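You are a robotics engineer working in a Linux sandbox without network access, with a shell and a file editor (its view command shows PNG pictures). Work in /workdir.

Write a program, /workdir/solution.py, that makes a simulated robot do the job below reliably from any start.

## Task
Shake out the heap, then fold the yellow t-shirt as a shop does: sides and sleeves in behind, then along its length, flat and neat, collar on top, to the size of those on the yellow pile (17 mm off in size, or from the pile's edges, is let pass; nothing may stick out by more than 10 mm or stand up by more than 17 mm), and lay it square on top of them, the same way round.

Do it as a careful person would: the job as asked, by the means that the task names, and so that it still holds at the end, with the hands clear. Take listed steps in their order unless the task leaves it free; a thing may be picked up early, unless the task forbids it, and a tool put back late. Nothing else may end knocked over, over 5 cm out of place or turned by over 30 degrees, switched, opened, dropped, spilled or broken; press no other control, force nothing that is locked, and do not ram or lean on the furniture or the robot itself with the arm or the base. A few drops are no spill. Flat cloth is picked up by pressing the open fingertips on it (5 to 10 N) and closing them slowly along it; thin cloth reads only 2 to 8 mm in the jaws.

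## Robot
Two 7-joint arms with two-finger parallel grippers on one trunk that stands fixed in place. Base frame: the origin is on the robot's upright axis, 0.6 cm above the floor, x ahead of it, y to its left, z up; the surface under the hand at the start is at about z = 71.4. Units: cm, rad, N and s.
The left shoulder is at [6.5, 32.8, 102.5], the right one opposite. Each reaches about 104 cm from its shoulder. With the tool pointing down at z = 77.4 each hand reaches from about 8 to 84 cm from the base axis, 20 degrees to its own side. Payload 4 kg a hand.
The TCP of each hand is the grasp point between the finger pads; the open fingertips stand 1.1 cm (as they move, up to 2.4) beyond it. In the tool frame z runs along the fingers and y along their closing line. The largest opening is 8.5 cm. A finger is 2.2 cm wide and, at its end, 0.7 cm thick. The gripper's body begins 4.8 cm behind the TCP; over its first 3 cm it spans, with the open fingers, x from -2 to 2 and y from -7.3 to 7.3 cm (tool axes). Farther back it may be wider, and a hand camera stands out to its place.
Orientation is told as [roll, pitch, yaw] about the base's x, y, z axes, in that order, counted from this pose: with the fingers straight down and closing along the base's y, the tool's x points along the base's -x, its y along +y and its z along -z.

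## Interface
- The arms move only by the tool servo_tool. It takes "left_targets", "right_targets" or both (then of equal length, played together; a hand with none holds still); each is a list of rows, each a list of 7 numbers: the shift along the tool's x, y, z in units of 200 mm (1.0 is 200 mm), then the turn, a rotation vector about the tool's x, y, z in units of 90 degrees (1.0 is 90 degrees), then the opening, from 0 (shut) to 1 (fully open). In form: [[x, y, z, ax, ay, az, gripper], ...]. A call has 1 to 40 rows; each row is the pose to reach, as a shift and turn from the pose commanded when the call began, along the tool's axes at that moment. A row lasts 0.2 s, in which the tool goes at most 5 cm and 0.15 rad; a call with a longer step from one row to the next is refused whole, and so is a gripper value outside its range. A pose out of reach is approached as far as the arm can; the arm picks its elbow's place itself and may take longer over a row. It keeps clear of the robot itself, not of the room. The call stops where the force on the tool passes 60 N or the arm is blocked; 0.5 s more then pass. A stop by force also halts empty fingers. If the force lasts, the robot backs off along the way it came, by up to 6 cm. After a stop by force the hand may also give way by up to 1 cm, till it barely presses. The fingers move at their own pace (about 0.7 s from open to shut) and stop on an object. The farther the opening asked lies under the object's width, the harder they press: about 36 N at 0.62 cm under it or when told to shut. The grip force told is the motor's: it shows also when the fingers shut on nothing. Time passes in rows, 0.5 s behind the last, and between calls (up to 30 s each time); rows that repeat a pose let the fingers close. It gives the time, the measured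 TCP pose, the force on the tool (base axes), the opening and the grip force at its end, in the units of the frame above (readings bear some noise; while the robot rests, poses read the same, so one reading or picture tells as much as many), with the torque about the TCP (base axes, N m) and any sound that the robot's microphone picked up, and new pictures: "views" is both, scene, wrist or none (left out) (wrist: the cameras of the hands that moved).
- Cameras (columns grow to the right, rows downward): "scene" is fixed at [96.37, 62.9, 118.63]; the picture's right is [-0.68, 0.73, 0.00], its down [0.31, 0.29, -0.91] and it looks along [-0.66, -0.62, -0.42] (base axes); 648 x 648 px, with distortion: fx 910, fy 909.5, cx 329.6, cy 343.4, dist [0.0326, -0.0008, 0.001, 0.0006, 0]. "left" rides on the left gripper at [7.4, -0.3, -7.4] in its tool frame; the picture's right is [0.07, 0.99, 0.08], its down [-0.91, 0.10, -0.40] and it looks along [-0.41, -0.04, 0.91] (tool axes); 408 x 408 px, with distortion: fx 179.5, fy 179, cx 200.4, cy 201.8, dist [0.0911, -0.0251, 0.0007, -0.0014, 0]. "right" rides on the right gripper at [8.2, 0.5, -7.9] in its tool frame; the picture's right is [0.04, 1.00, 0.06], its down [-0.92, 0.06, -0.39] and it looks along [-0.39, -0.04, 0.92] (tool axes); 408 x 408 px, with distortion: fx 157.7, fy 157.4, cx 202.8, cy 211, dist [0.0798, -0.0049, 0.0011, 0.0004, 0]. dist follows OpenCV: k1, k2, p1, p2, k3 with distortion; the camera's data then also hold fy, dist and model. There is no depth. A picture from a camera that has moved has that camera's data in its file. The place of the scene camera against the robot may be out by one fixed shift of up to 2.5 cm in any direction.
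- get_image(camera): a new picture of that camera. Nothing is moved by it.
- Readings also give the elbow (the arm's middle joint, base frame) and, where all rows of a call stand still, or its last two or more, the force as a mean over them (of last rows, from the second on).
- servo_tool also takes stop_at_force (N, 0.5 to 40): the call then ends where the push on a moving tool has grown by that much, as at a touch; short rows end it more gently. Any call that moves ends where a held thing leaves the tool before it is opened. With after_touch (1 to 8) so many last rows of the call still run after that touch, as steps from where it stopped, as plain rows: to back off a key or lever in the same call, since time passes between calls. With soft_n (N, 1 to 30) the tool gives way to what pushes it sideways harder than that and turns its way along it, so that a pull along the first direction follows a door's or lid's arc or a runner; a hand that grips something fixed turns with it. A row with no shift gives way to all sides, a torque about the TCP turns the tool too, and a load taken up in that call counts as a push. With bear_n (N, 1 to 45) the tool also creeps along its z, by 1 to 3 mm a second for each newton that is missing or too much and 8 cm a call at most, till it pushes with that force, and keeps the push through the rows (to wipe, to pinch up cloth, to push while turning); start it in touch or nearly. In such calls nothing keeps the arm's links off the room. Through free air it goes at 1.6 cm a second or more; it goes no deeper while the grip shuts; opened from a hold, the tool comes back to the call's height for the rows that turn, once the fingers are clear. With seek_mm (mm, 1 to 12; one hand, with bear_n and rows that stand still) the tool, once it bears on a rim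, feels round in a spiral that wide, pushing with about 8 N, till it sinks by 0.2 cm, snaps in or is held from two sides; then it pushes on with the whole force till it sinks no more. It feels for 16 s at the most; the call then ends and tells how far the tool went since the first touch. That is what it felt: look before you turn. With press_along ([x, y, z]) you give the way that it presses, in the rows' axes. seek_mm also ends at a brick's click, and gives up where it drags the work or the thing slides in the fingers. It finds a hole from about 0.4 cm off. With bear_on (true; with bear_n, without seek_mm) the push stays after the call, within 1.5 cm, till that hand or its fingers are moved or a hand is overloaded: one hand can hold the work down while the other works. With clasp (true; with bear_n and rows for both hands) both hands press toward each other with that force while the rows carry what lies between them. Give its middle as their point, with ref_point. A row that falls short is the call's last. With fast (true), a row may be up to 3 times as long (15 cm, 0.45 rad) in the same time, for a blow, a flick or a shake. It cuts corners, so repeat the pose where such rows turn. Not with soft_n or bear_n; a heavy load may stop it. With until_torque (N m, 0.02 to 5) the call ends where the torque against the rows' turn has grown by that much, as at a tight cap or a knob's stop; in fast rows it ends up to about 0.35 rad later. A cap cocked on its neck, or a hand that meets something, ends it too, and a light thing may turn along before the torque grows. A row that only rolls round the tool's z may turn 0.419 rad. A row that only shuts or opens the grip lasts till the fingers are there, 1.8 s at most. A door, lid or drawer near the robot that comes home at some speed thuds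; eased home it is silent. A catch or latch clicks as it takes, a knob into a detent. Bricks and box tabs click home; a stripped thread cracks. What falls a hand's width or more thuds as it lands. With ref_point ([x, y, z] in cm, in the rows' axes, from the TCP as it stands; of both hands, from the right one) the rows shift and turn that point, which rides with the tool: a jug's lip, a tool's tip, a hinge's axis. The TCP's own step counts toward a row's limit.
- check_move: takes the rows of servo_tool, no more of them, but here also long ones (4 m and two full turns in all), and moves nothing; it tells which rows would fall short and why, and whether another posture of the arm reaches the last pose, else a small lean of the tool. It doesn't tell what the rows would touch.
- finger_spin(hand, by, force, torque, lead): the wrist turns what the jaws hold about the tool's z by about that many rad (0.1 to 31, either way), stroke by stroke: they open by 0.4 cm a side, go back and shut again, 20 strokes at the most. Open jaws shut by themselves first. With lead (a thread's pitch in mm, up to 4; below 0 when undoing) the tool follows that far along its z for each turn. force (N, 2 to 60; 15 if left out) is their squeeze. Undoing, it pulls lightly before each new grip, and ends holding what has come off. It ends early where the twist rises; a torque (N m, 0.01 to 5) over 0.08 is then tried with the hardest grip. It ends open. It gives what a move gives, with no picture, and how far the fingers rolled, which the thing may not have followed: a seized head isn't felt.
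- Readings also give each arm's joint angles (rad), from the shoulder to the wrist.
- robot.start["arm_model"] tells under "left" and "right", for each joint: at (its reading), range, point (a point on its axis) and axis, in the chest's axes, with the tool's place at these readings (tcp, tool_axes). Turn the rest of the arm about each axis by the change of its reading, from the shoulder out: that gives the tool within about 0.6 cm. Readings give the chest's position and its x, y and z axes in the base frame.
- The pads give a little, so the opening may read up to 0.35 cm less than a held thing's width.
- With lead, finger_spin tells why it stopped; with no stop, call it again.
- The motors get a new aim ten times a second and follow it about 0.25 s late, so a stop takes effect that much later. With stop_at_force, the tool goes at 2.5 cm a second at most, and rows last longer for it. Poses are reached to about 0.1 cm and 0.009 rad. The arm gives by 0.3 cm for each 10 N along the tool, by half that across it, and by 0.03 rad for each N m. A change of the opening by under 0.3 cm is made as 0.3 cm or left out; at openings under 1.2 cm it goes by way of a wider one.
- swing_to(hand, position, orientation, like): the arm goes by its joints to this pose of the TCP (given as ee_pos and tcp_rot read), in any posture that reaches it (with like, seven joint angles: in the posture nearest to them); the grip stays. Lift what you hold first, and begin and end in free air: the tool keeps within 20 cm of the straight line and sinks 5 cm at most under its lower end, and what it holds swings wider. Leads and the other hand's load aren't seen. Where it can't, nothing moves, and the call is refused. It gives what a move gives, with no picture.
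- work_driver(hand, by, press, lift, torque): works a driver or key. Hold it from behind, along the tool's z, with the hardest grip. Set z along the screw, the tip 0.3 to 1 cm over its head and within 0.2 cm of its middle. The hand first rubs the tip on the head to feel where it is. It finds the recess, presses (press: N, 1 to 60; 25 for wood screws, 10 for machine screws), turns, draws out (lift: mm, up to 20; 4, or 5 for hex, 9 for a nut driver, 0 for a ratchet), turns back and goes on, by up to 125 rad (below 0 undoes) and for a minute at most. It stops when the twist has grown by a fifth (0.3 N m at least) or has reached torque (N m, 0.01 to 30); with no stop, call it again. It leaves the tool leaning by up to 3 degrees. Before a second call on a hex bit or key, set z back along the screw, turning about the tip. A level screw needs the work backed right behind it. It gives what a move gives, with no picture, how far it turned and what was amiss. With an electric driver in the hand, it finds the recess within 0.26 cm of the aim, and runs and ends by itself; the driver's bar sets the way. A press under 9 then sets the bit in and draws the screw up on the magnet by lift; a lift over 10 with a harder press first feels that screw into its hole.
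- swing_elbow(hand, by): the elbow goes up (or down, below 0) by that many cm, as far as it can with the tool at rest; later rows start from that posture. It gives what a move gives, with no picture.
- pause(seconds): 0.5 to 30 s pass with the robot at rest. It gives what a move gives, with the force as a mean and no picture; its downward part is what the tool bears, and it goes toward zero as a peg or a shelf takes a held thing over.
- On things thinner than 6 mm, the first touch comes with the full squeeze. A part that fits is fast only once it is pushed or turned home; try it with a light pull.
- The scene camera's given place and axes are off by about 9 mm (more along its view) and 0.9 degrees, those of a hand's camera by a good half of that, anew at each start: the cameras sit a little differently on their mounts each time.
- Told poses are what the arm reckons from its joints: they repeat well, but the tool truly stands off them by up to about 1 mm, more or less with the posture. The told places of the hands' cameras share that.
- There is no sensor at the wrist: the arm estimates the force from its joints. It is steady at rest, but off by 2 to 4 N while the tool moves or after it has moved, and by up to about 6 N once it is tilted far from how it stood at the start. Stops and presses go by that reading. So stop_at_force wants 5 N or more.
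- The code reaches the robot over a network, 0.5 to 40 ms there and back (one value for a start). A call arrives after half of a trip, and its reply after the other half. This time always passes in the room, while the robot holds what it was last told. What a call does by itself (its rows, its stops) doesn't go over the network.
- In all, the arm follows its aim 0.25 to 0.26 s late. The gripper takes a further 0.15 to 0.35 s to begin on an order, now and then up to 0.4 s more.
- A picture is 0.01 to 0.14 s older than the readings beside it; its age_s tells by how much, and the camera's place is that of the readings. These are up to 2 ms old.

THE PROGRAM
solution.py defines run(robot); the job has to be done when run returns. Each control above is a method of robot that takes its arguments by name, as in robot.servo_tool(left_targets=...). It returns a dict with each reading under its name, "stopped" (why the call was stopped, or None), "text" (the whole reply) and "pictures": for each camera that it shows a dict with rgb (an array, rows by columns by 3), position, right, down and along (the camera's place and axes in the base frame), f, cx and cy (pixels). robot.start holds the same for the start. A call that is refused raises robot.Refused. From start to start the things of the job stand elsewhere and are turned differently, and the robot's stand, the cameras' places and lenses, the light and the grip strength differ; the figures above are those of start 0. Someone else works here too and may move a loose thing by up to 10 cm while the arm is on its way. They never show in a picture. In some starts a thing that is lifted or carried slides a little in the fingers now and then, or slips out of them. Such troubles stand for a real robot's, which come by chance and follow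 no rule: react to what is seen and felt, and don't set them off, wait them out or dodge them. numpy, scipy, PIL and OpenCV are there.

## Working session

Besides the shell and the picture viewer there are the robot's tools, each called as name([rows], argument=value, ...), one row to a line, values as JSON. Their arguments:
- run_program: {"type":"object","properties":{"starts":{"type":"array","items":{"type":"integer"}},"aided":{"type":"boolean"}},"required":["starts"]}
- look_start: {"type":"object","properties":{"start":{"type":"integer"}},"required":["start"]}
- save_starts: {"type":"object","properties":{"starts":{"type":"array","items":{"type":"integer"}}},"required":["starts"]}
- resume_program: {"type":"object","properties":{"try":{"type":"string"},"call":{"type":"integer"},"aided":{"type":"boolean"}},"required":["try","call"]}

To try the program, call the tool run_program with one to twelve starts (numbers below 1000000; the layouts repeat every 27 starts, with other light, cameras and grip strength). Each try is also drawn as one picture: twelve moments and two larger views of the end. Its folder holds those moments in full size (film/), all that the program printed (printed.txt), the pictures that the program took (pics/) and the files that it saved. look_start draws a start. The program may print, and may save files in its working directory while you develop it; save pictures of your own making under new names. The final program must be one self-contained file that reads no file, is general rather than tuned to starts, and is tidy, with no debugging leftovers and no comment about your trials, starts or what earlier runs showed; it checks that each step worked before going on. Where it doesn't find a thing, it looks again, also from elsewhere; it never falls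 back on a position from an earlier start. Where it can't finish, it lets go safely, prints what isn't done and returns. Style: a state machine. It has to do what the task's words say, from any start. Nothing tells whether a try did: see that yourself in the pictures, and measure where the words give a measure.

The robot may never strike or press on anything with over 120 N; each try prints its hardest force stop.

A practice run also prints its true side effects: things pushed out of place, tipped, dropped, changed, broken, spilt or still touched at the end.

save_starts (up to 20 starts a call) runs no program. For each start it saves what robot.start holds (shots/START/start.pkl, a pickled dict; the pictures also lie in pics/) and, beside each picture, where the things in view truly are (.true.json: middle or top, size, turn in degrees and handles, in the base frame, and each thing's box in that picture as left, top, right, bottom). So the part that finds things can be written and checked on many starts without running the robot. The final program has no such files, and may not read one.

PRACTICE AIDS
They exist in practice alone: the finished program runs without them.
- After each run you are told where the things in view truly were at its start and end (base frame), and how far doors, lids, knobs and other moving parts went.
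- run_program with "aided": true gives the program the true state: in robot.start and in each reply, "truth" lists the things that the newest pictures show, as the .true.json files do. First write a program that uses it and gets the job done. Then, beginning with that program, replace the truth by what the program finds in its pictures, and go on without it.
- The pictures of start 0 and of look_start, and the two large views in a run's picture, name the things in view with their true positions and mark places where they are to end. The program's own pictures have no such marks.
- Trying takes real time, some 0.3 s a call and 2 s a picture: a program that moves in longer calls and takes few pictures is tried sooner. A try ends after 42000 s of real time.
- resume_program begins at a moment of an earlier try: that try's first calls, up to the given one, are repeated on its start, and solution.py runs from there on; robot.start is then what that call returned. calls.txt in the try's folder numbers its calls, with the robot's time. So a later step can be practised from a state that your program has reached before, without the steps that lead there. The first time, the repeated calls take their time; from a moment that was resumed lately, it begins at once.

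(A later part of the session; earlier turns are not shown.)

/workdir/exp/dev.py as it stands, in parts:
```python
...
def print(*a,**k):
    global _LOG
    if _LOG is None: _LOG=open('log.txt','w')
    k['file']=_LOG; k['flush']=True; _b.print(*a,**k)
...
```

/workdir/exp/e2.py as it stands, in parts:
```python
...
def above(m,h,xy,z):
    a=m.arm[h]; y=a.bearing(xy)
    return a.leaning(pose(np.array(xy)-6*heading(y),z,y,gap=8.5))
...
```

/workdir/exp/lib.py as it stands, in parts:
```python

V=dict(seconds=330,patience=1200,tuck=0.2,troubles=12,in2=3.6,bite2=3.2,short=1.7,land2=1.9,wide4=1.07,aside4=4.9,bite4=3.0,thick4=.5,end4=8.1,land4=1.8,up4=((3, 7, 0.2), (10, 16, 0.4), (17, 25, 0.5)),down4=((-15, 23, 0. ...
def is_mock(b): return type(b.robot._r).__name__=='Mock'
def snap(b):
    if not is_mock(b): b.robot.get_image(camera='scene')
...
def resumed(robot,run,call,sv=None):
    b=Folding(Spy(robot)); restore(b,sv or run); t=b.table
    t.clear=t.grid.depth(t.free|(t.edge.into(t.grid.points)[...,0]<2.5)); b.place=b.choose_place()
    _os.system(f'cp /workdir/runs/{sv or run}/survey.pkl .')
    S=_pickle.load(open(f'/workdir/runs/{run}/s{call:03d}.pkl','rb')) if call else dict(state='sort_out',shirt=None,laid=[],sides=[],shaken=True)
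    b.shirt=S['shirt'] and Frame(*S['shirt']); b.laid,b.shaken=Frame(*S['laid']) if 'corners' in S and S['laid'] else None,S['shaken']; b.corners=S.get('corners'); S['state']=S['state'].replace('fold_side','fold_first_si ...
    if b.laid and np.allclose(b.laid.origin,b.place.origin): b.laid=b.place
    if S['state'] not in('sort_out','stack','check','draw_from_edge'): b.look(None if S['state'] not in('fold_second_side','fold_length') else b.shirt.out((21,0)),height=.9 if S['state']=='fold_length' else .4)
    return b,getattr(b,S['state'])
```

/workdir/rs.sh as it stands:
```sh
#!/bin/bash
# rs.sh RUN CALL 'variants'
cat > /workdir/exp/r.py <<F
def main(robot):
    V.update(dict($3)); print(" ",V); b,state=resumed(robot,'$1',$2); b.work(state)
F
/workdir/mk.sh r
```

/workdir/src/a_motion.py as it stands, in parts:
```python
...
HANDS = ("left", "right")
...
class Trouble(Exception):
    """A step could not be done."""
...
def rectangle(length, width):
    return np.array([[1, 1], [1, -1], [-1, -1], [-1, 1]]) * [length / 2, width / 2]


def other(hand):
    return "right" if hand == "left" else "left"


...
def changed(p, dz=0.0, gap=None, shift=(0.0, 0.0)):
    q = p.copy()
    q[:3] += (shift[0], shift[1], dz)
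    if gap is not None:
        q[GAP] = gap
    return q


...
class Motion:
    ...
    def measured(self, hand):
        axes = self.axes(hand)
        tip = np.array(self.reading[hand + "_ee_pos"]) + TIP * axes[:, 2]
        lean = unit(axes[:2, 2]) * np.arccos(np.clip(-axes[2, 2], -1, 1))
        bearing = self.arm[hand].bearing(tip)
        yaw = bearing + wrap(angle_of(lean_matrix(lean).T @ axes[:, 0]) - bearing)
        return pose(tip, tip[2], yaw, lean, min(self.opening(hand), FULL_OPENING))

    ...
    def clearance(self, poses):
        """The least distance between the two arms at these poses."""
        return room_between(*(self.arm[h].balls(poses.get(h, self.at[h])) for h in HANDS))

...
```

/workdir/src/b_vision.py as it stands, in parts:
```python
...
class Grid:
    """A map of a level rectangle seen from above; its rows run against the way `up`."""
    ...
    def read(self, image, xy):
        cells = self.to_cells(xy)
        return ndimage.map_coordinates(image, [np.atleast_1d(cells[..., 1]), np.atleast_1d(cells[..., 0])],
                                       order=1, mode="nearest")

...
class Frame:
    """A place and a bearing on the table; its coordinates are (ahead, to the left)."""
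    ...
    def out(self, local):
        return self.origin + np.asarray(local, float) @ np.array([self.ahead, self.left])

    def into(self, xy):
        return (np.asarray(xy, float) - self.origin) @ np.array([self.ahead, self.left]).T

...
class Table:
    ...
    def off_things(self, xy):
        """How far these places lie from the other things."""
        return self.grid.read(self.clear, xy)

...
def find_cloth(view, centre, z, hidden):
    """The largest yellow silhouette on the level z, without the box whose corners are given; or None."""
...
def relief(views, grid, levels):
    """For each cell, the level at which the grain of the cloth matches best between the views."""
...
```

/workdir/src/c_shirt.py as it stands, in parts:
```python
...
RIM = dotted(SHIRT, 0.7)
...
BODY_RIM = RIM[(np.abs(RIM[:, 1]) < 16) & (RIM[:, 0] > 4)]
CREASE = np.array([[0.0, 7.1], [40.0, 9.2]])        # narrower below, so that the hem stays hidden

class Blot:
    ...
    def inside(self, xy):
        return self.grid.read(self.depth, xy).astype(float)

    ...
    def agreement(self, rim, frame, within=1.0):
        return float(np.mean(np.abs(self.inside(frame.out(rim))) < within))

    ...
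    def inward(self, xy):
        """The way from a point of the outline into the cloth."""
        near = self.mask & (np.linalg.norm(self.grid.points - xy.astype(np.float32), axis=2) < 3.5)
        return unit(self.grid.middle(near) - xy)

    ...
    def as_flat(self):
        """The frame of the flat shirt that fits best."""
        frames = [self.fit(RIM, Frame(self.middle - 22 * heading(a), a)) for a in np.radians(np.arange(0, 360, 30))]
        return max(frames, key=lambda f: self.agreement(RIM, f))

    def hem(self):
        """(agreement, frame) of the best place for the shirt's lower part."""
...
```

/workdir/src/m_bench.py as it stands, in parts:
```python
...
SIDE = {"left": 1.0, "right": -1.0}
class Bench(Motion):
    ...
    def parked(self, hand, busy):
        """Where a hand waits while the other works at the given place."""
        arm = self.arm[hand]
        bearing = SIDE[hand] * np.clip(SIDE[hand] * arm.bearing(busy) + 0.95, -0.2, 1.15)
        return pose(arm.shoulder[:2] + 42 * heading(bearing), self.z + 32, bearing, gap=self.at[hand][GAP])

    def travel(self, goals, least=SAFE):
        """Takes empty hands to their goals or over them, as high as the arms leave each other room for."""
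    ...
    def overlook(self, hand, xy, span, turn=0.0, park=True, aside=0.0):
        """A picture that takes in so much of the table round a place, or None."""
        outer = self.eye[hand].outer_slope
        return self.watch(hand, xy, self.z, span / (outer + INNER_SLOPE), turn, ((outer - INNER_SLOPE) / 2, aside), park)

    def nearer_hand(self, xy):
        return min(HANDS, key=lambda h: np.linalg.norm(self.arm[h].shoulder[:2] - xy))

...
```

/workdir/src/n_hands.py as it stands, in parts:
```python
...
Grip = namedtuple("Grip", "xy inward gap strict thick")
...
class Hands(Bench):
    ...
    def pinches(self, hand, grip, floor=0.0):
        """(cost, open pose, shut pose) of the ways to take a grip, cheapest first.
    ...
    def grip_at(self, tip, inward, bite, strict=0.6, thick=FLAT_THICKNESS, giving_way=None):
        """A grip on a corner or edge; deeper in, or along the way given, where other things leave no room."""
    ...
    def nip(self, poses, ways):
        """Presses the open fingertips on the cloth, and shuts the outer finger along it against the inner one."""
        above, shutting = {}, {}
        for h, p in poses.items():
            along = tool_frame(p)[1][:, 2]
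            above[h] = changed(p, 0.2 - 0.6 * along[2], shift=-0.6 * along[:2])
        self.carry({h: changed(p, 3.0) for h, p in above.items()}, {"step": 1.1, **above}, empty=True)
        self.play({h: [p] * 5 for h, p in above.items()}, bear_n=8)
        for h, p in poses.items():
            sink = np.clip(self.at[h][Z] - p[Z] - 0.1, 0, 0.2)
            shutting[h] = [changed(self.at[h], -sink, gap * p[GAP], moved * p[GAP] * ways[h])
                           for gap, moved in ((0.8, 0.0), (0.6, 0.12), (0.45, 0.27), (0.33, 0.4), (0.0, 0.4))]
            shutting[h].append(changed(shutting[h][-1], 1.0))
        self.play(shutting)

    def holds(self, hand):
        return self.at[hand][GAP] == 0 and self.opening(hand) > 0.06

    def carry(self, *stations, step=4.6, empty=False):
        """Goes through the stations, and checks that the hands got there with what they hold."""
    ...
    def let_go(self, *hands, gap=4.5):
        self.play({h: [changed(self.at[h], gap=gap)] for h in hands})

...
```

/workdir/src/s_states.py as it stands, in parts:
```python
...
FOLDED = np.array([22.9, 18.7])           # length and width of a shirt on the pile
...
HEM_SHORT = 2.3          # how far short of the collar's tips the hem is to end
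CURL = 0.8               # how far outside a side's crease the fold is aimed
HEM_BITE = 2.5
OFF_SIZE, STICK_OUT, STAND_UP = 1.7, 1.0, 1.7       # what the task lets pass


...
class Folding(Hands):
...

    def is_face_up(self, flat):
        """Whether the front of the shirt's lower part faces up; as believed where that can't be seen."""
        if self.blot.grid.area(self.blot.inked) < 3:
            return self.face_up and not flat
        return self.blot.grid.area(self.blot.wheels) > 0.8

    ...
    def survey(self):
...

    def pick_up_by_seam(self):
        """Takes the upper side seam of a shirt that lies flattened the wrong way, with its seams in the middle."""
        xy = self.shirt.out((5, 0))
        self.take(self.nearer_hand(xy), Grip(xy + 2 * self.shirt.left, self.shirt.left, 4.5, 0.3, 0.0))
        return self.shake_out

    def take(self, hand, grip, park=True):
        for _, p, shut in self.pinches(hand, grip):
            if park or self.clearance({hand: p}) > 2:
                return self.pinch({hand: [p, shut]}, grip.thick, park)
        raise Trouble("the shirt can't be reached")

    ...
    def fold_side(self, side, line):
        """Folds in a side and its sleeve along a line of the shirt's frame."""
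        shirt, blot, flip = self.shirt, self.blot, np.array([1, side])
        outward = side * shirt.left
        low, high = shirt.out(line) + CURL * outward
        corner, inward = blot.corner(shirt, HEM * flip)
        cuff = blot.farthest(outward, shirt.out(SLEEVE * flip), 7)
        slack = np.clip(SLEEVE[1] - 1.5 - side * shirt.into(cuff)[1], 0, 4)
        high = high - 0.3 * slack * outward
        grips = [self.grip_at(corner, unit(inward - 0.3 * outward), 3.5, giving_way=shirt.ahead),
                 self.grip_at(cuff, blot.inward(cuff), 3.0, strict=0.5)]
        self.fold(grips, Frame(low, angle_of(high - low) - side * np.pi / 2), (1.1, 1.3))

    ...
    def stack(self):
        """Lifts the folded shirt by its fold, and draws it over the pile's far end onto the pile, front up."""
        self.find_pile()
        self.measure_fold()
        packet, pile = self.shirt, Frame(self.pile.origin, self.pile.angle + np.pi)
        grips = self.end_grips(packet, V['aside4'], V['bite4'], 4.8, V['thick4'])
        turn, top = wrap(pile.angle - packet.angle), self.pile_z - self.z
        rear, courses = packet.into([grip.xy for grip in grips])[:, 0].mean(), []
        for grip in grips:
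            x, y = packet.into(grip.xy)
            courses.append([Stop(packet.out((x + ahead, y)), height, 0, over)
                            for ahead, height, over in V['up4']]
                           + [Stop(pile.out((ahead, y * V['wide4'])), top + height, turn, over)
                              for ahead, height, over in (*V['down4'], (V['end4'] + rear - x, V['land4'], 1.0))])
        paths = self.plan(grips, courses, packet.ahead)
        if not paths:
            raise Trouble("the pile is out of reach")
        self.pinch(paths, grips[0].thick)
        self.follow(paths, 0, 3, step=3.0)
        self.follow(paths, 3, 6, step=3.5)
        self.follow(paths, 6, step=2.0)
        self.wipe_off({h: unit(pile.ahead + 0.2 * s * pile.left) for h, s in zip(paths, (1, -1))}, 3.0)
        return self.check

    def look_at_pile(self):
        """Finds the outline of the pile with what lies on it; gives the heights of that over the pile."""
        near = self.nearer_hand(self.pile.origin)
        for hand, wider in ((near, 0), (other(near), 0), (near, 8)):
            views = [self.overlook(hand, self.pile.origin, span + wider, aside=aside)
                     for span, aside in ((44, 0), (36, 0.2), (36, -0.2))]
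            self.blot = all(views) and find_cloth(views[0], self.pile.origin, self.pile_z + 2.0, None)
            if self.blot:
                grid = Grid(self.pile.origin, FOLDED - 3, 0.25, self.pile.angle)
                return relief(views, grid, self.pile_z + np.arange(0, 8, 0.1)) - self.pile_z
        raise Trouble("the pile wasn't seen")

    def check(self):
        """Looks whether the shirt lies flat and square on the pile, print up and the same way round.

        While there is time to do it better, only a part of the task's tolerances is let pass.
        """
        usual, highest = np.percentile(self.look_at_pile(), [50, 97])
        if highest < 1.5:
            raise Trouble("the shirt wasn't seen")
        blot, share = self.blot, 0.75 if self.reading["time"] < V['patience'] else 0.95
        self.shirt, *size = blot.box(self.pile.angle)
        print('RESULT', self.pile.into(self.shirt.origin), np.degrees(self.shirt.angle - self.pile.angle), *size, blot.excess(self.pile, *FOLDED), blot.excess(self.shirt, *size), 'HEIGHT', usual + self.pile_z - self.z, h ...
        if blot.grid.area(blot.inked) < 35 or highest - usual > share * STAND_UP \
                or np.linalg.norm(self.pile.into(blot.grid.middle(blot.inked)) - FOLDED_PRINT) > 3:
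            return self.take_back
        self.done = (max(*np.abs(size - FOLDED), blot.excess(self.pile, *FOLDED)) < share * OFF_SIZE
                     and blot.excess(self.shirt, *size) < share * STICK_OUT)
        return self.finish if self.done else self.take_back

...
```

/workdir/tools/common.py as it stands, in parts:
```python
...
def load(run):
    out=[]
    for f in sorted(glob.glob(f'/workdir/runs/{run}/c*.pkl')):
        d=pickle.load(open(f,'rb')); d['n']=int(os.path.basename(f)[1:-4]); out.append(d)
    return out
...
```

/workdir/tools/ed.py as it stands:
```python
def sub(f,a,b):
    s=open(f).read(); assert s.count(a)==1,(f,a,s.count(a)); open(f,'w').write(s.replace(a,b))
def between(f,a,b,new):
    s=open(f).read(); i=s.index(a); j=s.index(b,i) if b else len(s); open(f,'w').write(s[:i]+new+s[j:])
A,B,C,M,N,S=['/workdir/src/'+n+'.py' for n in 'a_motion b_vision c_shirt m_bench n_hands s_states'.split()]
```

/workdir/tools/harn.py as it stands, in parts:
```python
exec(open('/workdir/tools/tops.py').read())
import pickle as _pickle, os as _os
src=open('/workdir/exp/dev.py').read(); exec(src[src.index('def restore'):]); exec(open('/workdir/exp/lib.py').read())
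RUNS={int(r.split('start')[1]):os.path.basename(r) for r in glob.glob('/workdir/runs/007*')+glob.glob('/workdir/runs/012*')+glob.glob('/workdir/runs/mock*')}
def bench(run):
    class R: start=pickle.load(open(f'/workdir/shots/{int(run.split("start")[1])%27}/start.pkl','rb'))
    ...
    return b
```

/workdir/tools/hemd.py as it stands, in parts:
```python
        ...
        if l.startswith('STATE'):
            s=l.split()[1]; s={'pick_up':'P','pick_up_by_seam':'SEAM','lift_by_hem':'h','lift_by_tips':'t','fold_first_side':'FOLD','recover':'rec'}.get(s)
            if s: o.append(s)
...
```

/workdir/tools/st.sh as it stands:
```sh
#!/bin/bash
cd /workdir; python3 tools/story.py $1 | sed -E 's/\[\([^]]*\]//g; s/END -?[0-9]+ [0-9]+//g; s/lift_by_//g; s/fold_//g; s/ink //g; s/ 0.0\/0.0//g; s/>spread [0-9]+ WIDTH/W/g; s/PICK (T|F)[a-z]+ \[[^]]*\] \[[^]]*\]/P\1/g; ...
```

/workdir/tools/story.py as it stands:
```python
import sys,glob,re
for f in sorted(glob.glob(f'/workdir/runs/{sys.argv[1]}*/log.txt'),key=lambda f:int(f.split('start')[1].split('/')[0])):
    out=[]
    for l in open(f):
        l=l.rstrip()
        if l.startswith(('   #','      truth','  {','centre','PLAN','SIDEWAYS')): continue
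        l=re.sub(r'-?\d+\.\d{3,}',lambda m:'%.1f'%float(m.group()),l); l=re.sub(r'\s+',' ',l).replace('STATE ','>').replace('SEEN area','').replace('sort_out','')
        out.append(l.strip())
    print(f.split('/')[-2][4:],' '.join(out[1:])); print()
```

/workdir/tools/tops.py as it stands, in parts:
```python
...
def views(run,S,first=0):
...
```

```bash
cd /workdir && cat tools/pinches.py; for r in 024 025 026; do python3 tools/pinches.py $r fold_length; done | cut -c1-200
```

```text
exec(open('/workdir/tools/tops.py').read())
import re
want=sys.argv[2:] 
for f in sorted(glob.glob(f'/workdir/runs/{sys.argv[1]}*/log.txt'),key=lambda f:int(f.split('start')[1].split('/')[0])):
    run=f.split('/')[-2]; S=survey(run); C={}; st=None
    for l in open(f):
        if l.startswith('STATE'): st=l.split()[1]
        m=re.match(r'   #(\d+) ',l)
        if m: C[int(m[1])]=(st,'bear_n' in l,{h:(np.array(eval(p)),np.array(eval(F)),float(o)) for h,p,F,o in re.findall(r'\| (\w) (\[.*?\]) F(\[.*?\]) o=([-\d.]+)',l)})
    for n,(st,bear,R) in C.items():
        p=f'/workdir/runs/{run}/c{n+2:03d}.pkl'
        if bear and os.path.exists(p) and (not want or st in want):
            s=pickle.load(open(p,'rb'))['state']; out=[]
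            for h in R:
                H='left' if h=='l' else 'right'; ax=Rotation.from_euler('xyz',s[H+'_tcp_rot']).as_matrix()*[-1,1,-1]; g=R[h][2]
                db=5.69-np.sqrt(5.715**2-(g/2-.55)**2); T=R[h][0]+np.c_[rectangle(2.2,g+1.4),[TIP-db]*4]@ax.T; zz=T[:,2]-S['z']
                try: out.append('%s lean %.2f dF %4.1f z %5.2f %5.2f o %.2f>%s'%(h,np.arccos(-ax[2,2]),-(R[h][1]-C[n-1][2][h][1])@ax[:,2],*sorted([min(zz[0],zz[3]),min(zz[1],zz[2])]),C[n+1][2][h][2],next(('%.2f'%C[k][2][h][2] for k in range(n+3,n+5) if k in C and h in C[k][2]),'-')))
                except KeyError: pass
            print('%2s %3d %-12s'%(run.split('start')[1],n,st),' | '.join(out))
81 256 fold_length  l lean 0.60 dF  7.2 z -0.16  0.26 o 0.49>0.46 | r lean 0.60 dF  5.0 z -0.04  0.43 o 0.42>0.42
83 241 fold_length  l lean 0.26 dF 10.5 z -0.06  0.35 o 0.36>0.36 | r lean 0.75 dF  7.6 z  0.11  0.53 o 0.41>0.36
88 298 fold_length  l lean 0.26 dF  6.0 z -0.05  0.40 o 0.40>0.40 | r lean 0.75 dF  3.4 z  0.05  0.43 o 0.56>0.35
89 152 fold_length  l lean 0.36 dF  7.8 z -0.06  0.40 o 0.53>0.53 | r lean 0.75 dF -0.8 z  0.02  0.42 o 0.36>0.36
91 154 fold_length  l lean 0.26 dF  0.7 z  0.09  0.51 o 0.40>0.40 | r lean 0.80 dF  0.8 z  0.07  0.52 o 0.40>0.40
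93 190 fold_length  l lean 0.26 dF  5.6 z -0.04  0.44 o 0.59>0.40 | r lean 0.90 dF  2.3 z  0.15  0.56 o 0.33>0.29
95 153 fold_length  l lean 0.26 dF  7.1 z -0.08  0.37 o 0.45>0.45 | r lean 0.65 dF  6.0 z -0.07  0.40 o 0.35>0.35
96 223 fold_length  l lean 0.07 dF  6.6 z -0.03  0.43 o 0.36>- | r lean 1.00 dF  4.9 z -0.08  0.33 o 0.23>2.03
96 229 fold_length  r lean 1.00 dF  5.0 z -0.08  0.34 o 0.29>0.20
100 257 fold_length  l lean 0.50 dF  5.8 z -0.00  0.40 o 0.61>0.58 | r lean 0.51 dF  5.1 z -0.03  0.42 o 0.43>0.40
101 176 fold_length  l lean 0.06 dF 10.4 z -0.04  0.40 o 0.36>0.36 | r lean 0.91 dF  5.4 z  0.04  0.41 o 0.32>0.32
102 289 fold_length  l lean 0.26 dF  9.8 z -0.03  0.39 o 0.41>- | r lean 0.89 dF  2.5 z  0.02  0.39 o 0.19>1.99
102 295 fold_length  r lean 0.90 dF  3.0 z  0.05  0.46 o 0.31>0.29
109 170 fold_length  l lean 0.21 dF  7.8 z -0.07  0.37 o 0.35>0.35 | r lean 0.75 dF  4.2 z -0.03  0.40 o 0.35>0.35
113 170 fold_length  l lean 0.85 dF  5.6 z  0.01  0.40 o 0.36>0.36 | r lean 0.26 dF  9.1 z -0.07  0.39 o 0.40>0.40
119 268 fold_length  l lean 0.35 dF  7.3 z  0.05  0.48 o 0.53>0.48 | r lean 0.31 dF 11.8 z -0.12  0.33 o 0.43>0.40
120 196 fold_length  l lean 0.26 dF  6.0 z  0.00  0.39 o 0.44>- | r lean 0.90 dF  4.0 z  0.07  0.48 o 0.27>2.01
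120 202 fold_length  r lean 0.90 dF  7.3 z  0.06  0.49 o 0.37>0.37
120 343 fold_length  l lean 0.26 dF  5.1 z  0.00  0.49 o 0.37>0.37 | r lean 0.90 dF  2.9 z  0.07  0.48 o 0.31>0.27
124 212 fold_length  l lean 0.50 dF  5.8 z -0.00  0.44 o 0.59>0.53 | r lean 0.60 dF  4.9 z -0.04  0.39 o 0.47>0.47
125 174 fold_length  l lean 0.31 dF  6.5 z -0.03  0.37 o 0.41>0.41 | r lean 0.75 dF  3.9 z  0.17  0.57 o 0.31>0.31
126 169 fold_length  l lean 0.26 dF  8.5 z -0.05  0.36 o 0.41>0.41 | r lean 0.79 dF  3.5 z -0.04  0.35 o 0.48>0.48
129 154 fold_length  l lean 0.25 dF  8.2 z -0.02  0.39 o 0.48>0.48 | r lean 0.95 dF  4.1 z  0.06  0.43 o 0.36>0.36
129 431 fold_length  l lean 0.25 dF  7.0 z -0.03  0.39 o 0.36>0.36 | r lean 0.95 dF  3.3 z  0.04  0.41 o 0.32>0.32
131 195 fold_length  l lean 0.66 dF  0.7 z  0.05  0.49 o 0.36>0.36 | r lean 0.60 dF  3.2 z -0.19  0.25 o 0.28>0.28
132 188 fold_length  l lean 0.60 dF  4.4 z  0.05  0.46 o 0.45>0.45 | r lean 0.55 dF  2.6 z  0.04  0.43 o 0.35>0.35
134 186 fold_length  l lean 0.27 dF  7.5 z -0.08  0.40 o 0.40>- | r lean 0.75 dF  3.4 z -0.01  0.41 o 0.23>1.96
134 192 fold_length  r lean 0.76 dF  3.8 z -0.01  0.49 o 0.32>0.29
135 151 fold_length  l lean 0.50 dF  5.9 z -0.05  0.34 o 0.32>0.32 | r lean 0.60 dF  6.6 z -0.07  0.40 o 0.49>0.49
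141 154 fold_length  l lean 0.26 dF  7.3 z -0.02  0.40 o 0.64>- | r lean 0.60 dF  3.9 z  0.14  0.52 o 0.21>2.00
141 160 fold_length  r lean 0.60 dF  7.0 z  0.12  0.57 o 0.21>2.00
141 166 fold_length  r lean 0.60 dF  6.5 z  0.11  0.64 o 0.32>0.32
144 229 fold_length  l lean 0.45 dF  5.5 z  0.03  0.44 o 0.41>0.41 | r lean 0.51 dF  5.6 z -0.03  0.40 o 0.65>0.41
148 212 fold_length  l lean 0.30 dF  5.4 z  0.00  0.46 o 0.44>0.44 | r lean 0.90 dF  2.2 z  0.01  0.38 o 0.32>0.32
154 187 fold_length  l lean 0.55 dF  8.0 z -0.01  0.37 o 0.32>0.32 | r lean 0.60 dF  5.1 z -0.17  0.30 o 0.40>0.40
155 173 fold_length  l lean 0.06 dF  6.2 z -0.02  0.40 o 0.40>0.40 | r lean 0.94 dF  6.3 z -0.03  0.34 o 0.40>0.40
157 176 fold_length  l lean 0.26 dF  0.1 z  0.01  0.43 o 0.65>0.59 | r lean 0.60 dF  9.1 z -0.05  0.37 o 0.36>0.36
```

```bash
cd /workdir && cat > /tmp/t.py <<'EOF'
exec(open('/workdir/tools/harn.py').read())
run='026_start150'; b=bench(run); S=survey(run); v=next(views(run,S,179))
d=pickle.load(open(f'/workdir/runs/{run}/c179.pkl','rb')); b.reading=d['state']
for h in HANDS: b.at[h]=b.measured(h)
pile = np.c_[np.tile(b.pile.out(rectangle(24, 20)), (2, 1)), [b.z] * 4 + [b.pile_z + 3] * 4]
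b.blot=find_cloth(v,b.centre,b.z+.6,pile); hand='left'
line = Frame(b.place.out((22, 0)), b.table.edge.angle + SIDE[hand] * np.pi / 2)
outline=b.blot.outline; away = outline - b.at[hand][:2]
tip = outline[np.argmax(np.linalg.norm(away, axis=1) * (away @ line.ahead < 0))]
g=b.grip_at(tip, b.blot.inward(tip), 3.0, strict=0.3); print(tip,g,b.off_things(tip),b.off_things(g.xy))
P=b.pinches('right',g); print(len(P),[b.clearance({'right':p[1]}) for p in P])
for m in (1,2,3,4): print(m,len(b.pinches('right',g._replace(xy=g.xy+m*g.inward))))
EOF
python3 /tmp/t.py
```

```text
[58.46  4.14] Grip(xy=array([58.31, 12.64]), inward=array([-0.02,  1.  ]), gap=4.2, strict=0.3, thick=0.13) [-1.01] [0.68]
0 []
1 0
2 0
3 0
4 0
```

```bash
cd /workdir && cat > /tmp/e.py <<'EOF'
exec(open('/workdir/tools/ed.py').read())
sub(S,"""        tip = outline[np.argmax(np.linalg.norm(away, axis=1) * (away @ line.ahead < 0))]
""","""        tip = outline[np.argmax(np.linalg.norm(away, axis=1) * (away @ line.ahead < 0)
                                + 3 * np.minimum(self.off_things(outline), 1.5))]
""")
sub(N,"p[Z] - 0.1, 0, 0.2)","p[Z] - 0.05, 0, 0.2)")
sub(C,"[[0.0, 7.1], [40.0, 9.2]]","[[0.0, 7.5], [40.0, 9.0]]")
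sub(S,"CURL = 0.8               # how far outside a side's crease the fold is aimed","CURL = np.array([0.05, 1.35])             # how far outside a side's crease the fold is aimed, at its two ends")
sub(S,"low, high = shirt.out(line) + CURL * outward","low, high = shirt.out(line) + np.outer(CURL, outward)")
sub(S,"Frame(self.pile.origin, self.pile.angle + np.pi)","Frame(self.pile.origin, self.pile.angle + np.pi + SWERVE)")
sub(S,"HEM_BITE = 2.5\n","HEM_BITE = 2.5\nSWERVE = 0.015           # by which the folded shirt turns as it settles\n")
between(S,"    def pick_up_by_seam(","    def take(",'''    def pick_up_by_sleeve(self):
        """Takes only the upper sleeve of a shirt that lies flattened the wrong way, with its seams in the middle."""
        middle = self.shirt.out((31, 0))
        grid = Grid(middle, (16, 28), 0.25, self.shirt.angle)
        heights = ndimage.median_filter(relief(self.look_closely(middle), grid, self.z + np.arange(0, 9, 0.1)), 7) - self.z
        heights = heights.ravel() * (self.blot.inside(grid.points).ravel() > 2)
        xy, hand = grid.points.reshape(-1, 2)[np.argmax(heights)], self.nearer_hand(middle)
        print('LUMP', xy, self.shirt.into(xy), heights.max())  #DEV
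        grip = Grip(xy + V['gap5'] / 2 * self.shirt.left, self.shirt.left, V['gap5'], 0.1, 0.0)
        for _, p, _ in self.pinches(hand, grip, floor=max(heights.max() - V['deep5'], 1.2))[:1]:
            self.travel({hand: p, other(hand): self.parked(other(hand), xy)})
            self.carry({hand: changed(p, 4)}, {hand: p, "step": 1.5}, empty=True)
            self.let_go(hand, gap=0.0)
            snap(self)  #DEV
        return self.shake_out if self.holds(hand) else self.pick_up

''')
t=open(S).read().replace('pick_up_by_seam','pick_up_by_sleeve'); open(S,'w').write(t)
sub(S,"    def is_face_up(",'''    def look_closely(self, xy):
        """Three pictures of a place from different sides, the first from above."""
        near = self.nearer_hand(xy)
        for hand, wider in ((near, 0), (other(near), 0), (near, 8)):
            views = [self.overlook(hand, xy, span + wider, aside=aside) for span, aside in ((44, 0), (36, 0.2), (36, -0.2))]
            if all(views):
                return views
        raise Trouble("a place can't be looked at")

    def is_face_up(''')
between(S,"    def look_at_pile(","    def check(","")
sub(S,"""        usual, highest = np.percentile(self.look_at_pile(), [50, 97])
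        if highest < 1.5:
            raise Trouble("the shirt wasn't seen")
        blot, share = self.blot, 0.75 if self.reading["time"] < V['patience'] else 0.95
""","""        views = self.look_closely(self.pile.origin)
        blot = find_cloth(views[0], self.pile.origin, self.pile_z + 2.0, None)
        top = relief(views, Grid(self.pile.origin, FOLDED - 3, 0.25, self.pile.angle), self.pile_z + np.arange(0, 8, 0.1))
        usual, highest = np.percentile(top - self.pile_z, [50, 97])
        if not blot or highest < 1.5:
            raise Trouble("the shirt wasn't seen")
        share = 0.75 if self.reading["time"] < V['patience'] else 0.95
""")
sub('/workdir/exp/lib.py',"tuck=0.2,","gap5=5.5,deep5=3.0,")
EOF
python3 /tmp/e.py; ./rs.sh 026_start142 124 'stop=1,seconds=260'
```

```text
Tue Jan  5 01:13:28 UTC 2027
```

```bash
cd /workdir && cat tools/mock.py
```

```text
"""Kinematic stand-in for the robot with a flat drawn scene; only for finding slips in the code."""
import pickle,json,sys,os,runpy,numpy as np,cv2,time
from scipy.spatial.transform import Rotation as Rot
def hd(a): return np.array([np.cos(a),np.sin(a)])
def tf(o,a,P): return np.array(o[:2])+np.array(P,float)@np.array([hd(a),hd(a+np.pi/2)])
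def rect(l,w): return np.array([[1,1],[1,-1],[-1,-1],[-1,1]])*[l/2,w/2]
HALF=[(0,0),(0,15.85),(25.8,15.85),(25,20.2),(32.6,24.5),(40,13.4),(43.5,5.2),(42.4,0)]
TEE=np.array(HALF+[(x,-y) for x,y in HALF[-2:0:-1]])-[21.5,0]
class Mock:
    class Refused(Exception): pass
    def __init__(s,start,S):
        s.S=S; s.start=d=pickle.load(open(f'/workdir/shots/{start}/start.pkl','rb'))
        L=json.load(open('/workdir/tools/layouts.json'))[str(start%27)]; s.L=L; s.z=L['z']
        s.p={h:np.array(d[h+'_ee_pos']) for h in('left','right')}; s.R={h:Rot.from_euler('xyz',d[h+'_tcp_rot']).as_matrix()*[-1,1,-1] for h in s.p}; s.g={h:1. for h in s.p}
        s.t=0; s.arm={h:S['Arm'](d['arm_model'][h],np.array(d['chest position'])) for h in s.p}
        s.cloth=[tf(L['heap'],0,[hd(a)*(9+2*np.sin(3*a)) for a in np.arange(0,6.2,.3)])]; s.corners=s.cloth[0][:4]; s.face=None; s.on_release=None; s.rays={}; s.warn=[]
    def flat(s,o,a,face=False):
        s.cloth=[tf(o,a,TEE)]; s.corners=s.cloth[0][[1,-1,-4,4]]; s.face=(tf(o,a,[9,0]),a) if face else None
    def reply(s,**k):
        o=dict(stopped=None,text='',time=round(s.t,1),pictures={})
        d=s.p['left']-s.p['right']; T=max(0,np.linalg.norm(d)-40)*2*(s.g['left']+s.g['right']<.02)
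        for h in s.p:
            o[h+'_ee_pos']=s.p[h].round(2).tolist(); o[h+'_tcp_rot']=Rot.from_matrix(s.R[h]*[-1,1,-1]).as_euler('xyz').round(3).tolist()
            o[h+'_contact_force']=((1 if h=='right' else -1)*T*d/np.linalg.norm(d)).round(1).tolist(); o[h+'_opening']=round(max(.3,s.g[h]*8.5),2); o[h+'_grasp_force']=0; o[h+'_joint angles']=[.4]*7
        return o
    def aspose(s,h):
        m=object.__new__(s.S['Motion']); m.reading=s.reply(); m.arm=s.arm; return m,m.measured(h)
    def servo_tool(s,**k):
        R={h:np.array(k[h+'_targets']) for h in s.p if h+'_targets' in k}; n={len(r) for r in R.values()}; assert len(n)==1 and 1<=min(n)<=40
        json.dumps(k); f=3 if k.get('fast') else 1; p0=dict(s.p); R0=dict(s.R)
        for i in range(min(n)):
            for h,r in R.items():
                p=p0[h]+R0[h]@r[i,:3]*20; Q=R0[h]@Rot.from_rotvec(r[i,3:6]*np.pi/2).as_matrix()
                if np.linalg.norm(p-s.p[h])>5*f or Rot.from_matrix(Q.T@s.R[h]).magnitude()>.15*f or not 0<=r[i,6]<=1: s.p=p0; s.R=R0; s.warn.append('REFUSED step'); raise s.Refused('step too long')
                if s.g[h]<.01 and r[i,6]>.1 and s.on_release: s.on_release(s,h)
                s.p[h],s.R[h],s.g[h]=p,Q,r[i,6]
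            P={h:s.aspose(h)[1] for h in s.p}; m=s.aspose('left')[0]; m.at=P
            for h in R:
                q=s.arm[h].joints(P[h]); W=np.linalg.norm(s.p[h]-31*s.R[h][:,2]-s.arm[h].shoulder)
                if (q is None and not 25<W<73.3) or (q is not None and (np.abs(q)>s.arm[h].limits+.02).any()): s.warn.append(f'reach {h} t={s.t:.1f} {P[h].round(2)} {W:.1f} {q}')
                if P[h][2]<s.z-1: s.warn.append(f'low {h} {P[h]}')
            if m.clearance(P)<0: s.warn.append(f'clash t={s.t:.1f} {m.clearance(P):.1f}')
            s.t+=.2
        if 'bear_n' in k:
            for h in R:
                P=s.aspose(h)[1]; dz=s.S['fingertips'](P)[:,2].min()-s.z
                if dz<3: s.p[h]=s.p[h]-s.R[h][:,2]*dz/s.R[h][2,2]
        s.t+=.5; return s.reply()
    def swing_to(s,hand,position,orientation,like=None):
        s.p[hand]=np.array(position); s.R[hand]=Rot.from_euler('xyz',orientation).as_matrix()*[-1,1,-1]; s.t+=5; return s.reply()
    def pause(s,seconds): s.t+=seconds; return s.reply()
    def get_image(s,camera):
        h=camera; p=dict(s.start['pictures'][h]); R0=Rot.from_euler('xyz',s.start[h+'_tcp_rot']).as_matrix()*[-1,1,-1]; M=s.R[h]@R0.T
        p['position']=s.p[h]+M@(p['position']-s.start[h+'_ee_pos'])
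        for a in('right','down','along'): p[a]=M@p[a]
        K=np.array([[p['f'],0,p['cx']],[0,p['fy'],p['cy']],[0,0,1]])
        if h not in s.rays: s.rays[h]=cv2.undistortPoints(np.indices((408,408))[::-1].reshape(2,-1).T[:,None].astype('f8').copy(),K,p['dist']).reshape(408,408,2)
        r=s.rays[h][...,:1]*p['right']+s.rays[h][...,1:]*p['down']+p['along']; L=s.L
        im=np.zeros((408,408,3),'f4')+(150,110,90)
        def layer(z,shapes):
            T=np.zeros((1100,1600,4),'u1')
            for P,c in shapes: cv2.fillPoly(T,[np.round(((np.array(P)+[0,110])*7)[:,::-1]*8).astype('i4')],(*c,255),shift=3)
            X=p['position']+r*((z-p['position'][2])/np.minimum(r[...,2:],-1e-3))
            o=cv2.remap(cv2.blur(T,(3,3)),((X[...,1]+110)*7).astype('f4'),(X[...,0]*7).astype('f4'),cv2.INTER_LINEAR).astype('f4')
            im[:]=im*(1-o[...,3:]/255)+o[...,:3]*(1+.05*np.sin(X[...,:1]*3.1+2*np.sin(X[...,1:2]*.9))*np.sin(X[...,1:2]*2.7+2*np.sin(X[...,:1]*.7))*(z>s.z+2))
        C=lambda c,r:[np.array(c)+r*hd(a) for a in np.arange(0,6.28,.2)]
        def prt(o,a): return [(tf(o,a,P),c) for P,c in((rect(3.5,4.3)+(-.5,2.35),(190,50,40)),(rect(2.8,6.5)+(-3.7,-2),(190,50,40)),(C((-5,3),2.8),(50,45,40)),(C((-6.1,-3.6),1.9),(50,45,40)),(C((-5,3),1.3),(200,200,195)),(C((-6.1,-3.6),.75),(200,200,195)),(rect(2.1,2.7)+(-.5,2.35),(190,200,210)))]
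        Y=(175,140,55); E=L['edge']
        layer(s.z,[(tf(E,E[2],rect(70,124)+(35,0)),(125,125,125)),(tf(L['tray'],E[2],rect(28.4,27.4)),(110,70,55)),(tf(L['tray'],E[2],rect(16,26)+(36,-24)),(220,190,180))])
        layer(s.z+.5,[(P,Y) for P in s.cloth]+(prt(*s.face) if s.face else []))
        pl=L['pile']; layer(s.z+3.7,[(tf(pl,pl[2],rect(21.4,18)),Y)]+prt(pl,pl[2]))
        if getattr(s,'checks',0): layer(s.z+6.3,[(tf(pl,pl[2],rect(22.4,18.2)),Y)]+[(tf(pl,pl[2],rect(3,3)+(7,9.3*k)),Y) for k in (1,-1)[s.checks-1:]]+prt(pl,pl[2]))
        p['rgb']=np.clip(im+np.random.randn(408,408,3),0,255).astype('u1')
        c3=np.c_[s.corners,[s.z]*4].round(1).tolist()
        return dict(stopped=None,text='taken',pictures={h:p},truth=[dict(name='yellow t-shirt',own_corners=c3,neck=c3[0],lies_open=0,top_z=0,centre=c3[0])])
    def state(s,b,name):
        last=getattr(s,'last',None); s.last=name; s.trace=getattr(s,'trace',[])+[name]; a=s.L['edge'][2]
        tips={h:(s.p[h]+2.4*s.R[h][:,2])[:2] for h in s.p}; mid=(tips['left']+tips['right'])/2
        if last=='spread':
            T=TEE.copy(); T[:,0]=np.minimum(T[:,0],10); s.cloth=[tf(mid-9*hd(a),a,T)]; s.face=None; s.lifts=0
        if last=='lift_by_hem' and name in('sort_out','change_corners'):
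            s.lifts+=1; s.pose=(b.laid.out((21.5,0)),b.laid.angle); s.flat(*s.pose,face=s.lifts==1); s.T=TEE.copy()
        def later(T):
            s.T=T
            def rel(s,h): s.cloth=[tf(*s.pose,s.T)]
            s.on_release=rel
        s.on_release=None
        if name.endswith('_side'):
            T=s.T.copy(); k=1 if 'first' in name else -1; T[T[:,1]==13.4*k,0]=20.1; T[:,1]=k*np.minimum(k*T[:,1],8.7); later(T)
            if k>0:
                p0=s.pose
                def rel(s,h): s.pose=(p0[0]+0*hd(p0[1]+np.pi/2),p0[1]); s.cloth=[tf(*s.pose,s.T)]
                s.on_release=rel
        if name=='fold_length':
            T=s.T.copy(); T[:,0]=np.maximum(T[:,0],-.2); later(T)
        if name=='check': s.cloth=[]; s.checks=getattr(s,'checks',0)+1
def one(st):
    d=f'/tmp/mock/{st}'; os.system(f'rm -rf {d}'); os.makedirs(d); os.chdir(d); os.environ['START']=str(st)
    S=runpy.run_path('/workdir/solution.py'); m=Mock(st,S); t0=time.time()
    try: S['run'](m)
    except Exception as e:
        import traceback; m.warn.insert(0,traceback.format_exc()[-330:])
    L=open('log.txt').read().split('\n')
    return ' '.join([str(st),'t=%.0f cpu=%.0f'%(m.t,time.time()-t0),m.trace[-1],str(len(m.trace))]+[l[5:12] if l[0]=='P' else l[5:13] if l[:5]=='SIDE ' else l for l in L if l.startswith(('SIDE sl','DONE','TUCK')) or (': ' in l and l[0]!=' ')])[:330]+''.join('\n    '+w[:700] for w in m.warn[::max(1,len(m.warn)//2)][:3])
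if __name__=='__main__':
    import multiprocessing as mp
    with mp.Pool(min(os.cpu_count(),8)) as P:
        for r in P.imap(one,list(map(int,sys.argv[1:]))): print(r,flush=True)
```

resume_program(try="026_start142", call=124, aided=true)

```text
start 142: the program ran to its end; ended at 218 s after 4 calls; force stops 0; side effects: none; picture: runs/027_start142/film.png
truly, at the start (base frame, cm): yellow t-shirt middle [66.0, 29.2, 75.5], its own corners (two of the hem, then the upper outer ends) [[66.7, 36.2, 72.5], [69.7, 31.3, 72.5], [62.6, 24.7, 72.9], [63.0, 33.2, 72.5]], the middle of its top edge [63.5, 18.0, 73.0], 21% lying open; welcome tray middle [50.3, 66.9, 73.6], turned -81.0 degrees
truly, at the end (base frame, cm): yellow t-shirt middle [59.6, 20.4, 73.5], its own corners (two of the hem, then the upper outer ends) [[80.5, 18.6, 72.5], [80.8, 25.6, 73.0], [50.8, 14.9, 77.8], [44.6, 17.7, 72.9]], the middle of its top edge [40.4, 24.3, 76.0], 64% lying open; folded yellow t-shirt middle [65.1, -18.8, 75.5], turned -83.0 degrees; folded yellow t-shirt middle [64.9, -18.6, 73.4], turned -85.0 degrees
EXC AttributeError("'Folding' object has no attribute 'pick_up_by_seam'")
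```

```bash
cd /workdir && sed -i "s/\.replace('smooth_sleeves','fold_first_side')/.replace('by_seam','by_sleeve')/" exp/lib.py && ./rs.sh 026_start142 124 'stop=1,seconds=260'
```

```text
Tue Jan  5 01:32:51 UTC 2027
```

resume_program(try="026_start142", call=124, aided=true)

```text
start 142: the program ran to its end; ended at 410 s after 108 calls; force stops 0; side effects: none; picture: runs/028_start142/film.png
truly, at the start (base frame, cm): yellow t-shirt middle [66.0, 29.2, 75.5], its own corners (two of the hem, then the upper outer ends) [[66.7, 36.2, 72.5], [69.7, 31.3, 72.5], [62.6, 24.7, 72.9], [63.0, 33.2, 72.5]], the middle of its top edge [63.5, 18.0, 73.0], 21% lying open; welcome tray middle [50.3, 66.9, 73.6], turned -81.0 degrees
truly, at the end (base frame, cm): yellow t-shirt middle [58.9, 17.0, 72.9], its own corners (two of the hem, then the upper outer ends) [[78.6, 35.9, 73.4], [82.7, 7.1, 72.5], [46.8, 2.5, 73.3], [45.4, 37.0, 73.7]], the middle of its top edge [40.2, 12.1, 72.5], 89% lying open; welcome tray middle [50.3, 66.9, 73.6], turned -81.0 degrees; folded yellow t-shirt middle [65.1, -18.8, 75.5], turned -83.0 degrees
```

```bash
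cd /workdir; ./tools/st.sh 028; grep LUMP runs/028*/log.txt; python3 tools/hemd.py 028; python3 tools/both.py 028 142:1-90
```

```text
start142 LUMP [49.64 20.55] [31.25 -3. ] 6.0 >shake_out 17 W 47.5 > 52 801 hem 0.66 52.5/8.4 PT >hem 56 > 69 1340 hem 0.66 >hem 73 > 86 1334 hem 0.90 flat 0.65 wings 21.8 up False r2.3 >hem 90 > 103 1354 hem 1.00 flat 0.86 wings 16.5 up False r0.4 >finish 107
LUMP [49.64 20.55] [31.25 -3.  ] 6.0
028_start142 801:26 h 1340:27 h 1334:28 h 1354:29
```

View /workdir/view/a.png

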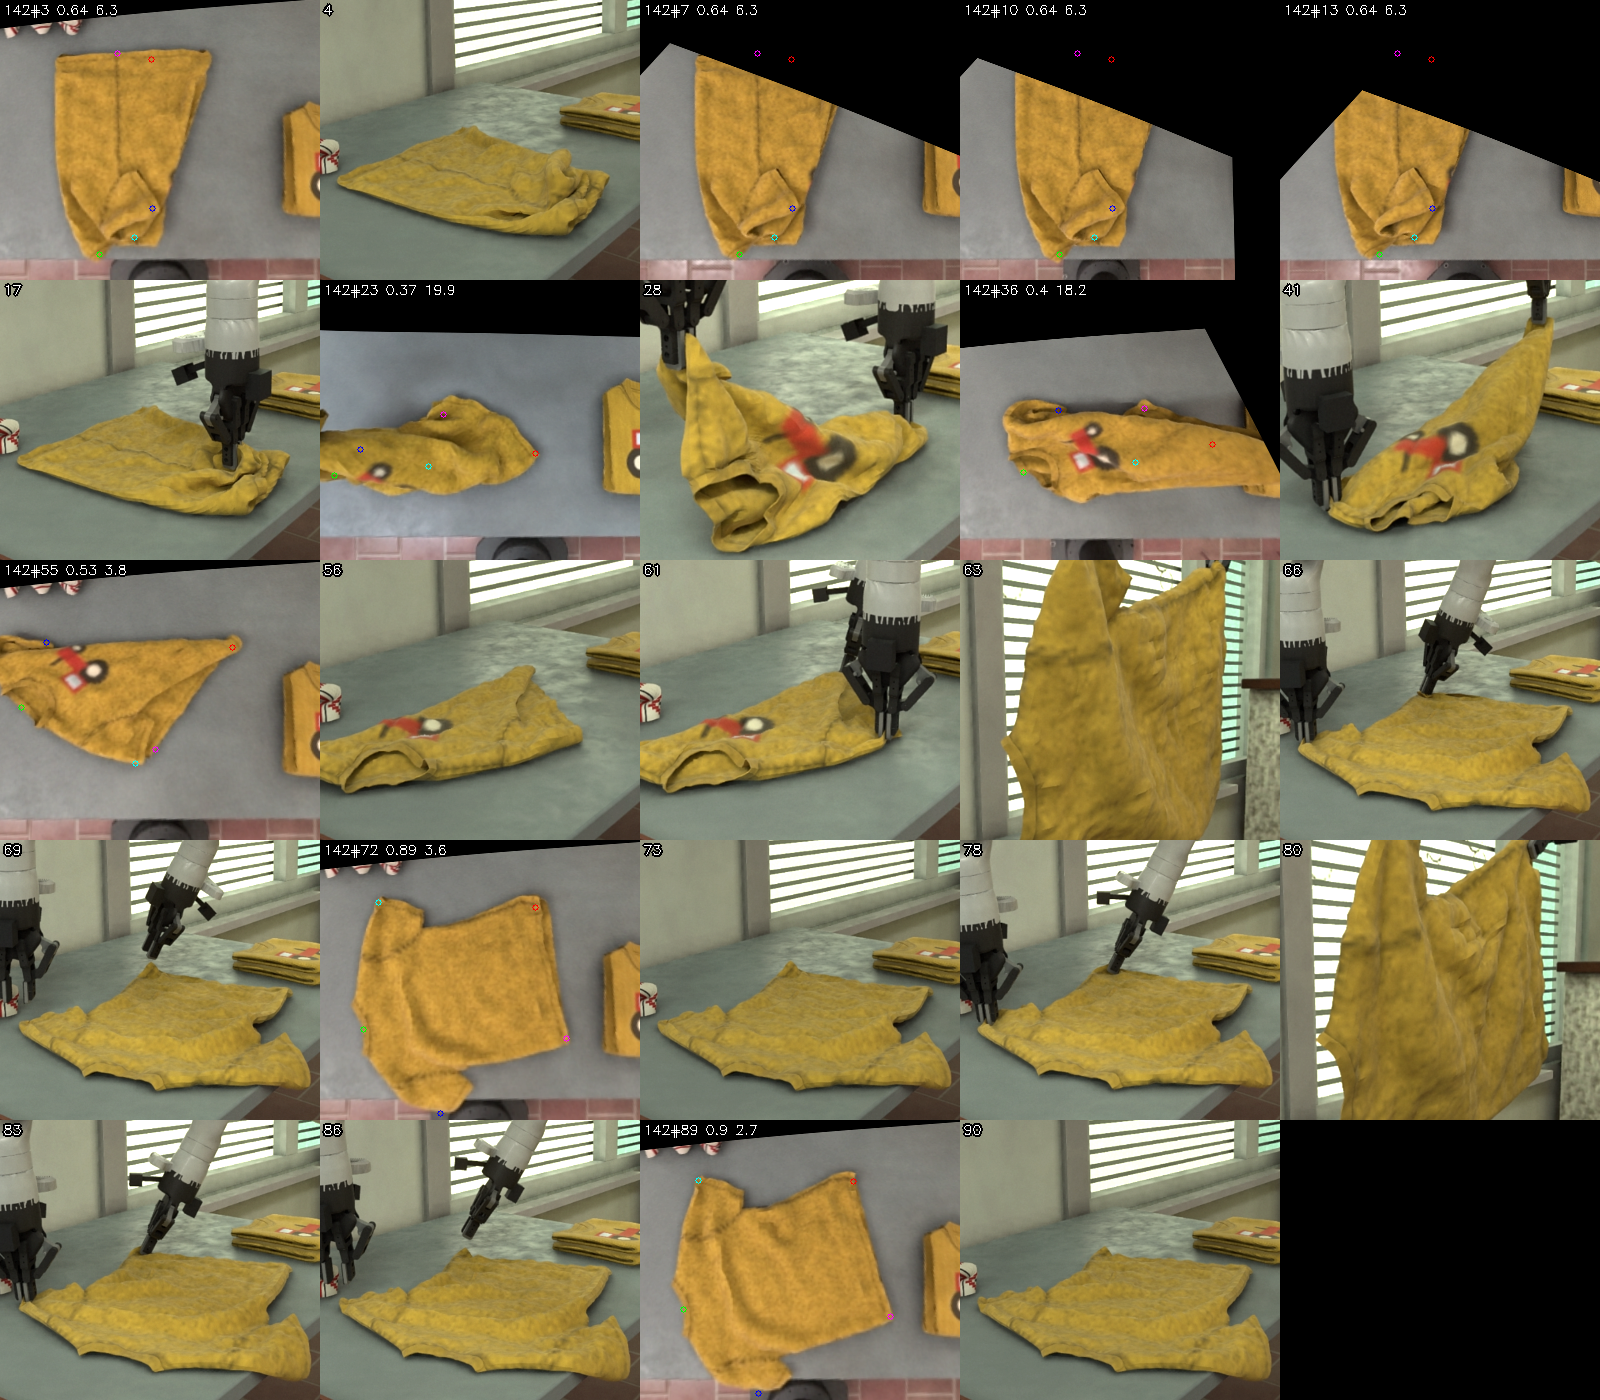

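```bash
cd /workdir && cat > /tmp/t.py <<'EOF'
exec(open('/workdir/tools/harn.py').read())
import re
for f in sorted(glob.glob('/workdir/runs/02[3-8]*/log.txt')+glob.glob('/workdir/runs/019*/log.txt')):
    run=f.split('/')[-2]; n=None; st=[]
    for l in open(f):
        m=re.match(r"   #(\d+) get_image  \{'camera': '(left|right)",l)
        if m: n=int(m[1])
        if l.startswith('STATE'): st.append(l.split()[1])
        if l.startswith('SEEN') and float(l.split()[2])>1120 and float(l.split()[4])<.92:
            S=survey(run); v=next(views(run,S,n)); P=S['P']
            pile = np.c_[np.tile(P.out(rectangle(24, 20)), (2, 1)), [S['z']] * 4 + [S['pile_z'] + 3] * 4]
            B=find_cloth(v,S['centre'],S['z']+.3,pile); a,F=B.hem(); G=B.as_flat()
            if not v.truth: continue
            c=np.array(v.truth['own_corners'])[:2,:2].mean(0)
            print(run,n,st[-2],'area %.0f hem %.2f'%(B.area,a),'off %.1f'%(np.linalg.norm(F.origin-c) if F else -1),'| flat %.2f off %.1f'%(B.agreement(RIM,G),np.linalg.norm(G.origin-c)))
EOF
python3 /tmp/t.py
```

```text
019_start11 143 spread area 1350 hem 0.74 off 1.7 | flat 0.67 off 3.3
023_start59 262 lift_by_hem area 1284 hem 0.75 off 1.9 | flat 0.54 off 1.9
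024_start102 117 lift_by_hem area 1215 hem 0.75 off 0.9 | flat 0.45 off 0.9
024_start83 154 lift_by_hem area 1159 hem 0.00 off -1.0 | flat 0.36 off 40.4
024_start83 171 lift_by_hem area 1228 hem 0.00 off -1.0 | flat 0.47 off 1.7
024_start83 188 lift_by_hem area 1286 hem 0.85 off 1.5 | flat 0.52 off 1.7
025_start112 161 lift_by_hem area 1233 hem 0.00 off -1.0 | flat 0.55 off 4.4
025_start112 178 lift_by_hem area 1299 hem 0.79 off 1.4 | flat 0.65 off 2.4
025_start120 142 lift_by_hem area 1338 hem 0.76 off 0.9 | flat 0.71 off 0.9
025_start129 327 spread area 1121 hem 0.00 off -1.0 | flat 0.49 off 11.8
025_start129 344 lift_by_hem area 1243 hem 0.86 off 1.1 | flat 0.54 off 1.7
026_start137 122 lift_by_hem area 1208 hem 0.70 off 2.1 | flat 0.52 off 2.1
026_start150 150 lift_by_hem area 1303 hem 0.81 off 1.0 | flat 0.67 off 1.0
028_start142 72 lift_by_hem area 1340 hem 0.66 off 3.1 | flat 0.66 off 3.1
028_start142 89 lift_by_hem area 1334 hem 0.90 off 0.4 | flat 0.50 off 2.3
```

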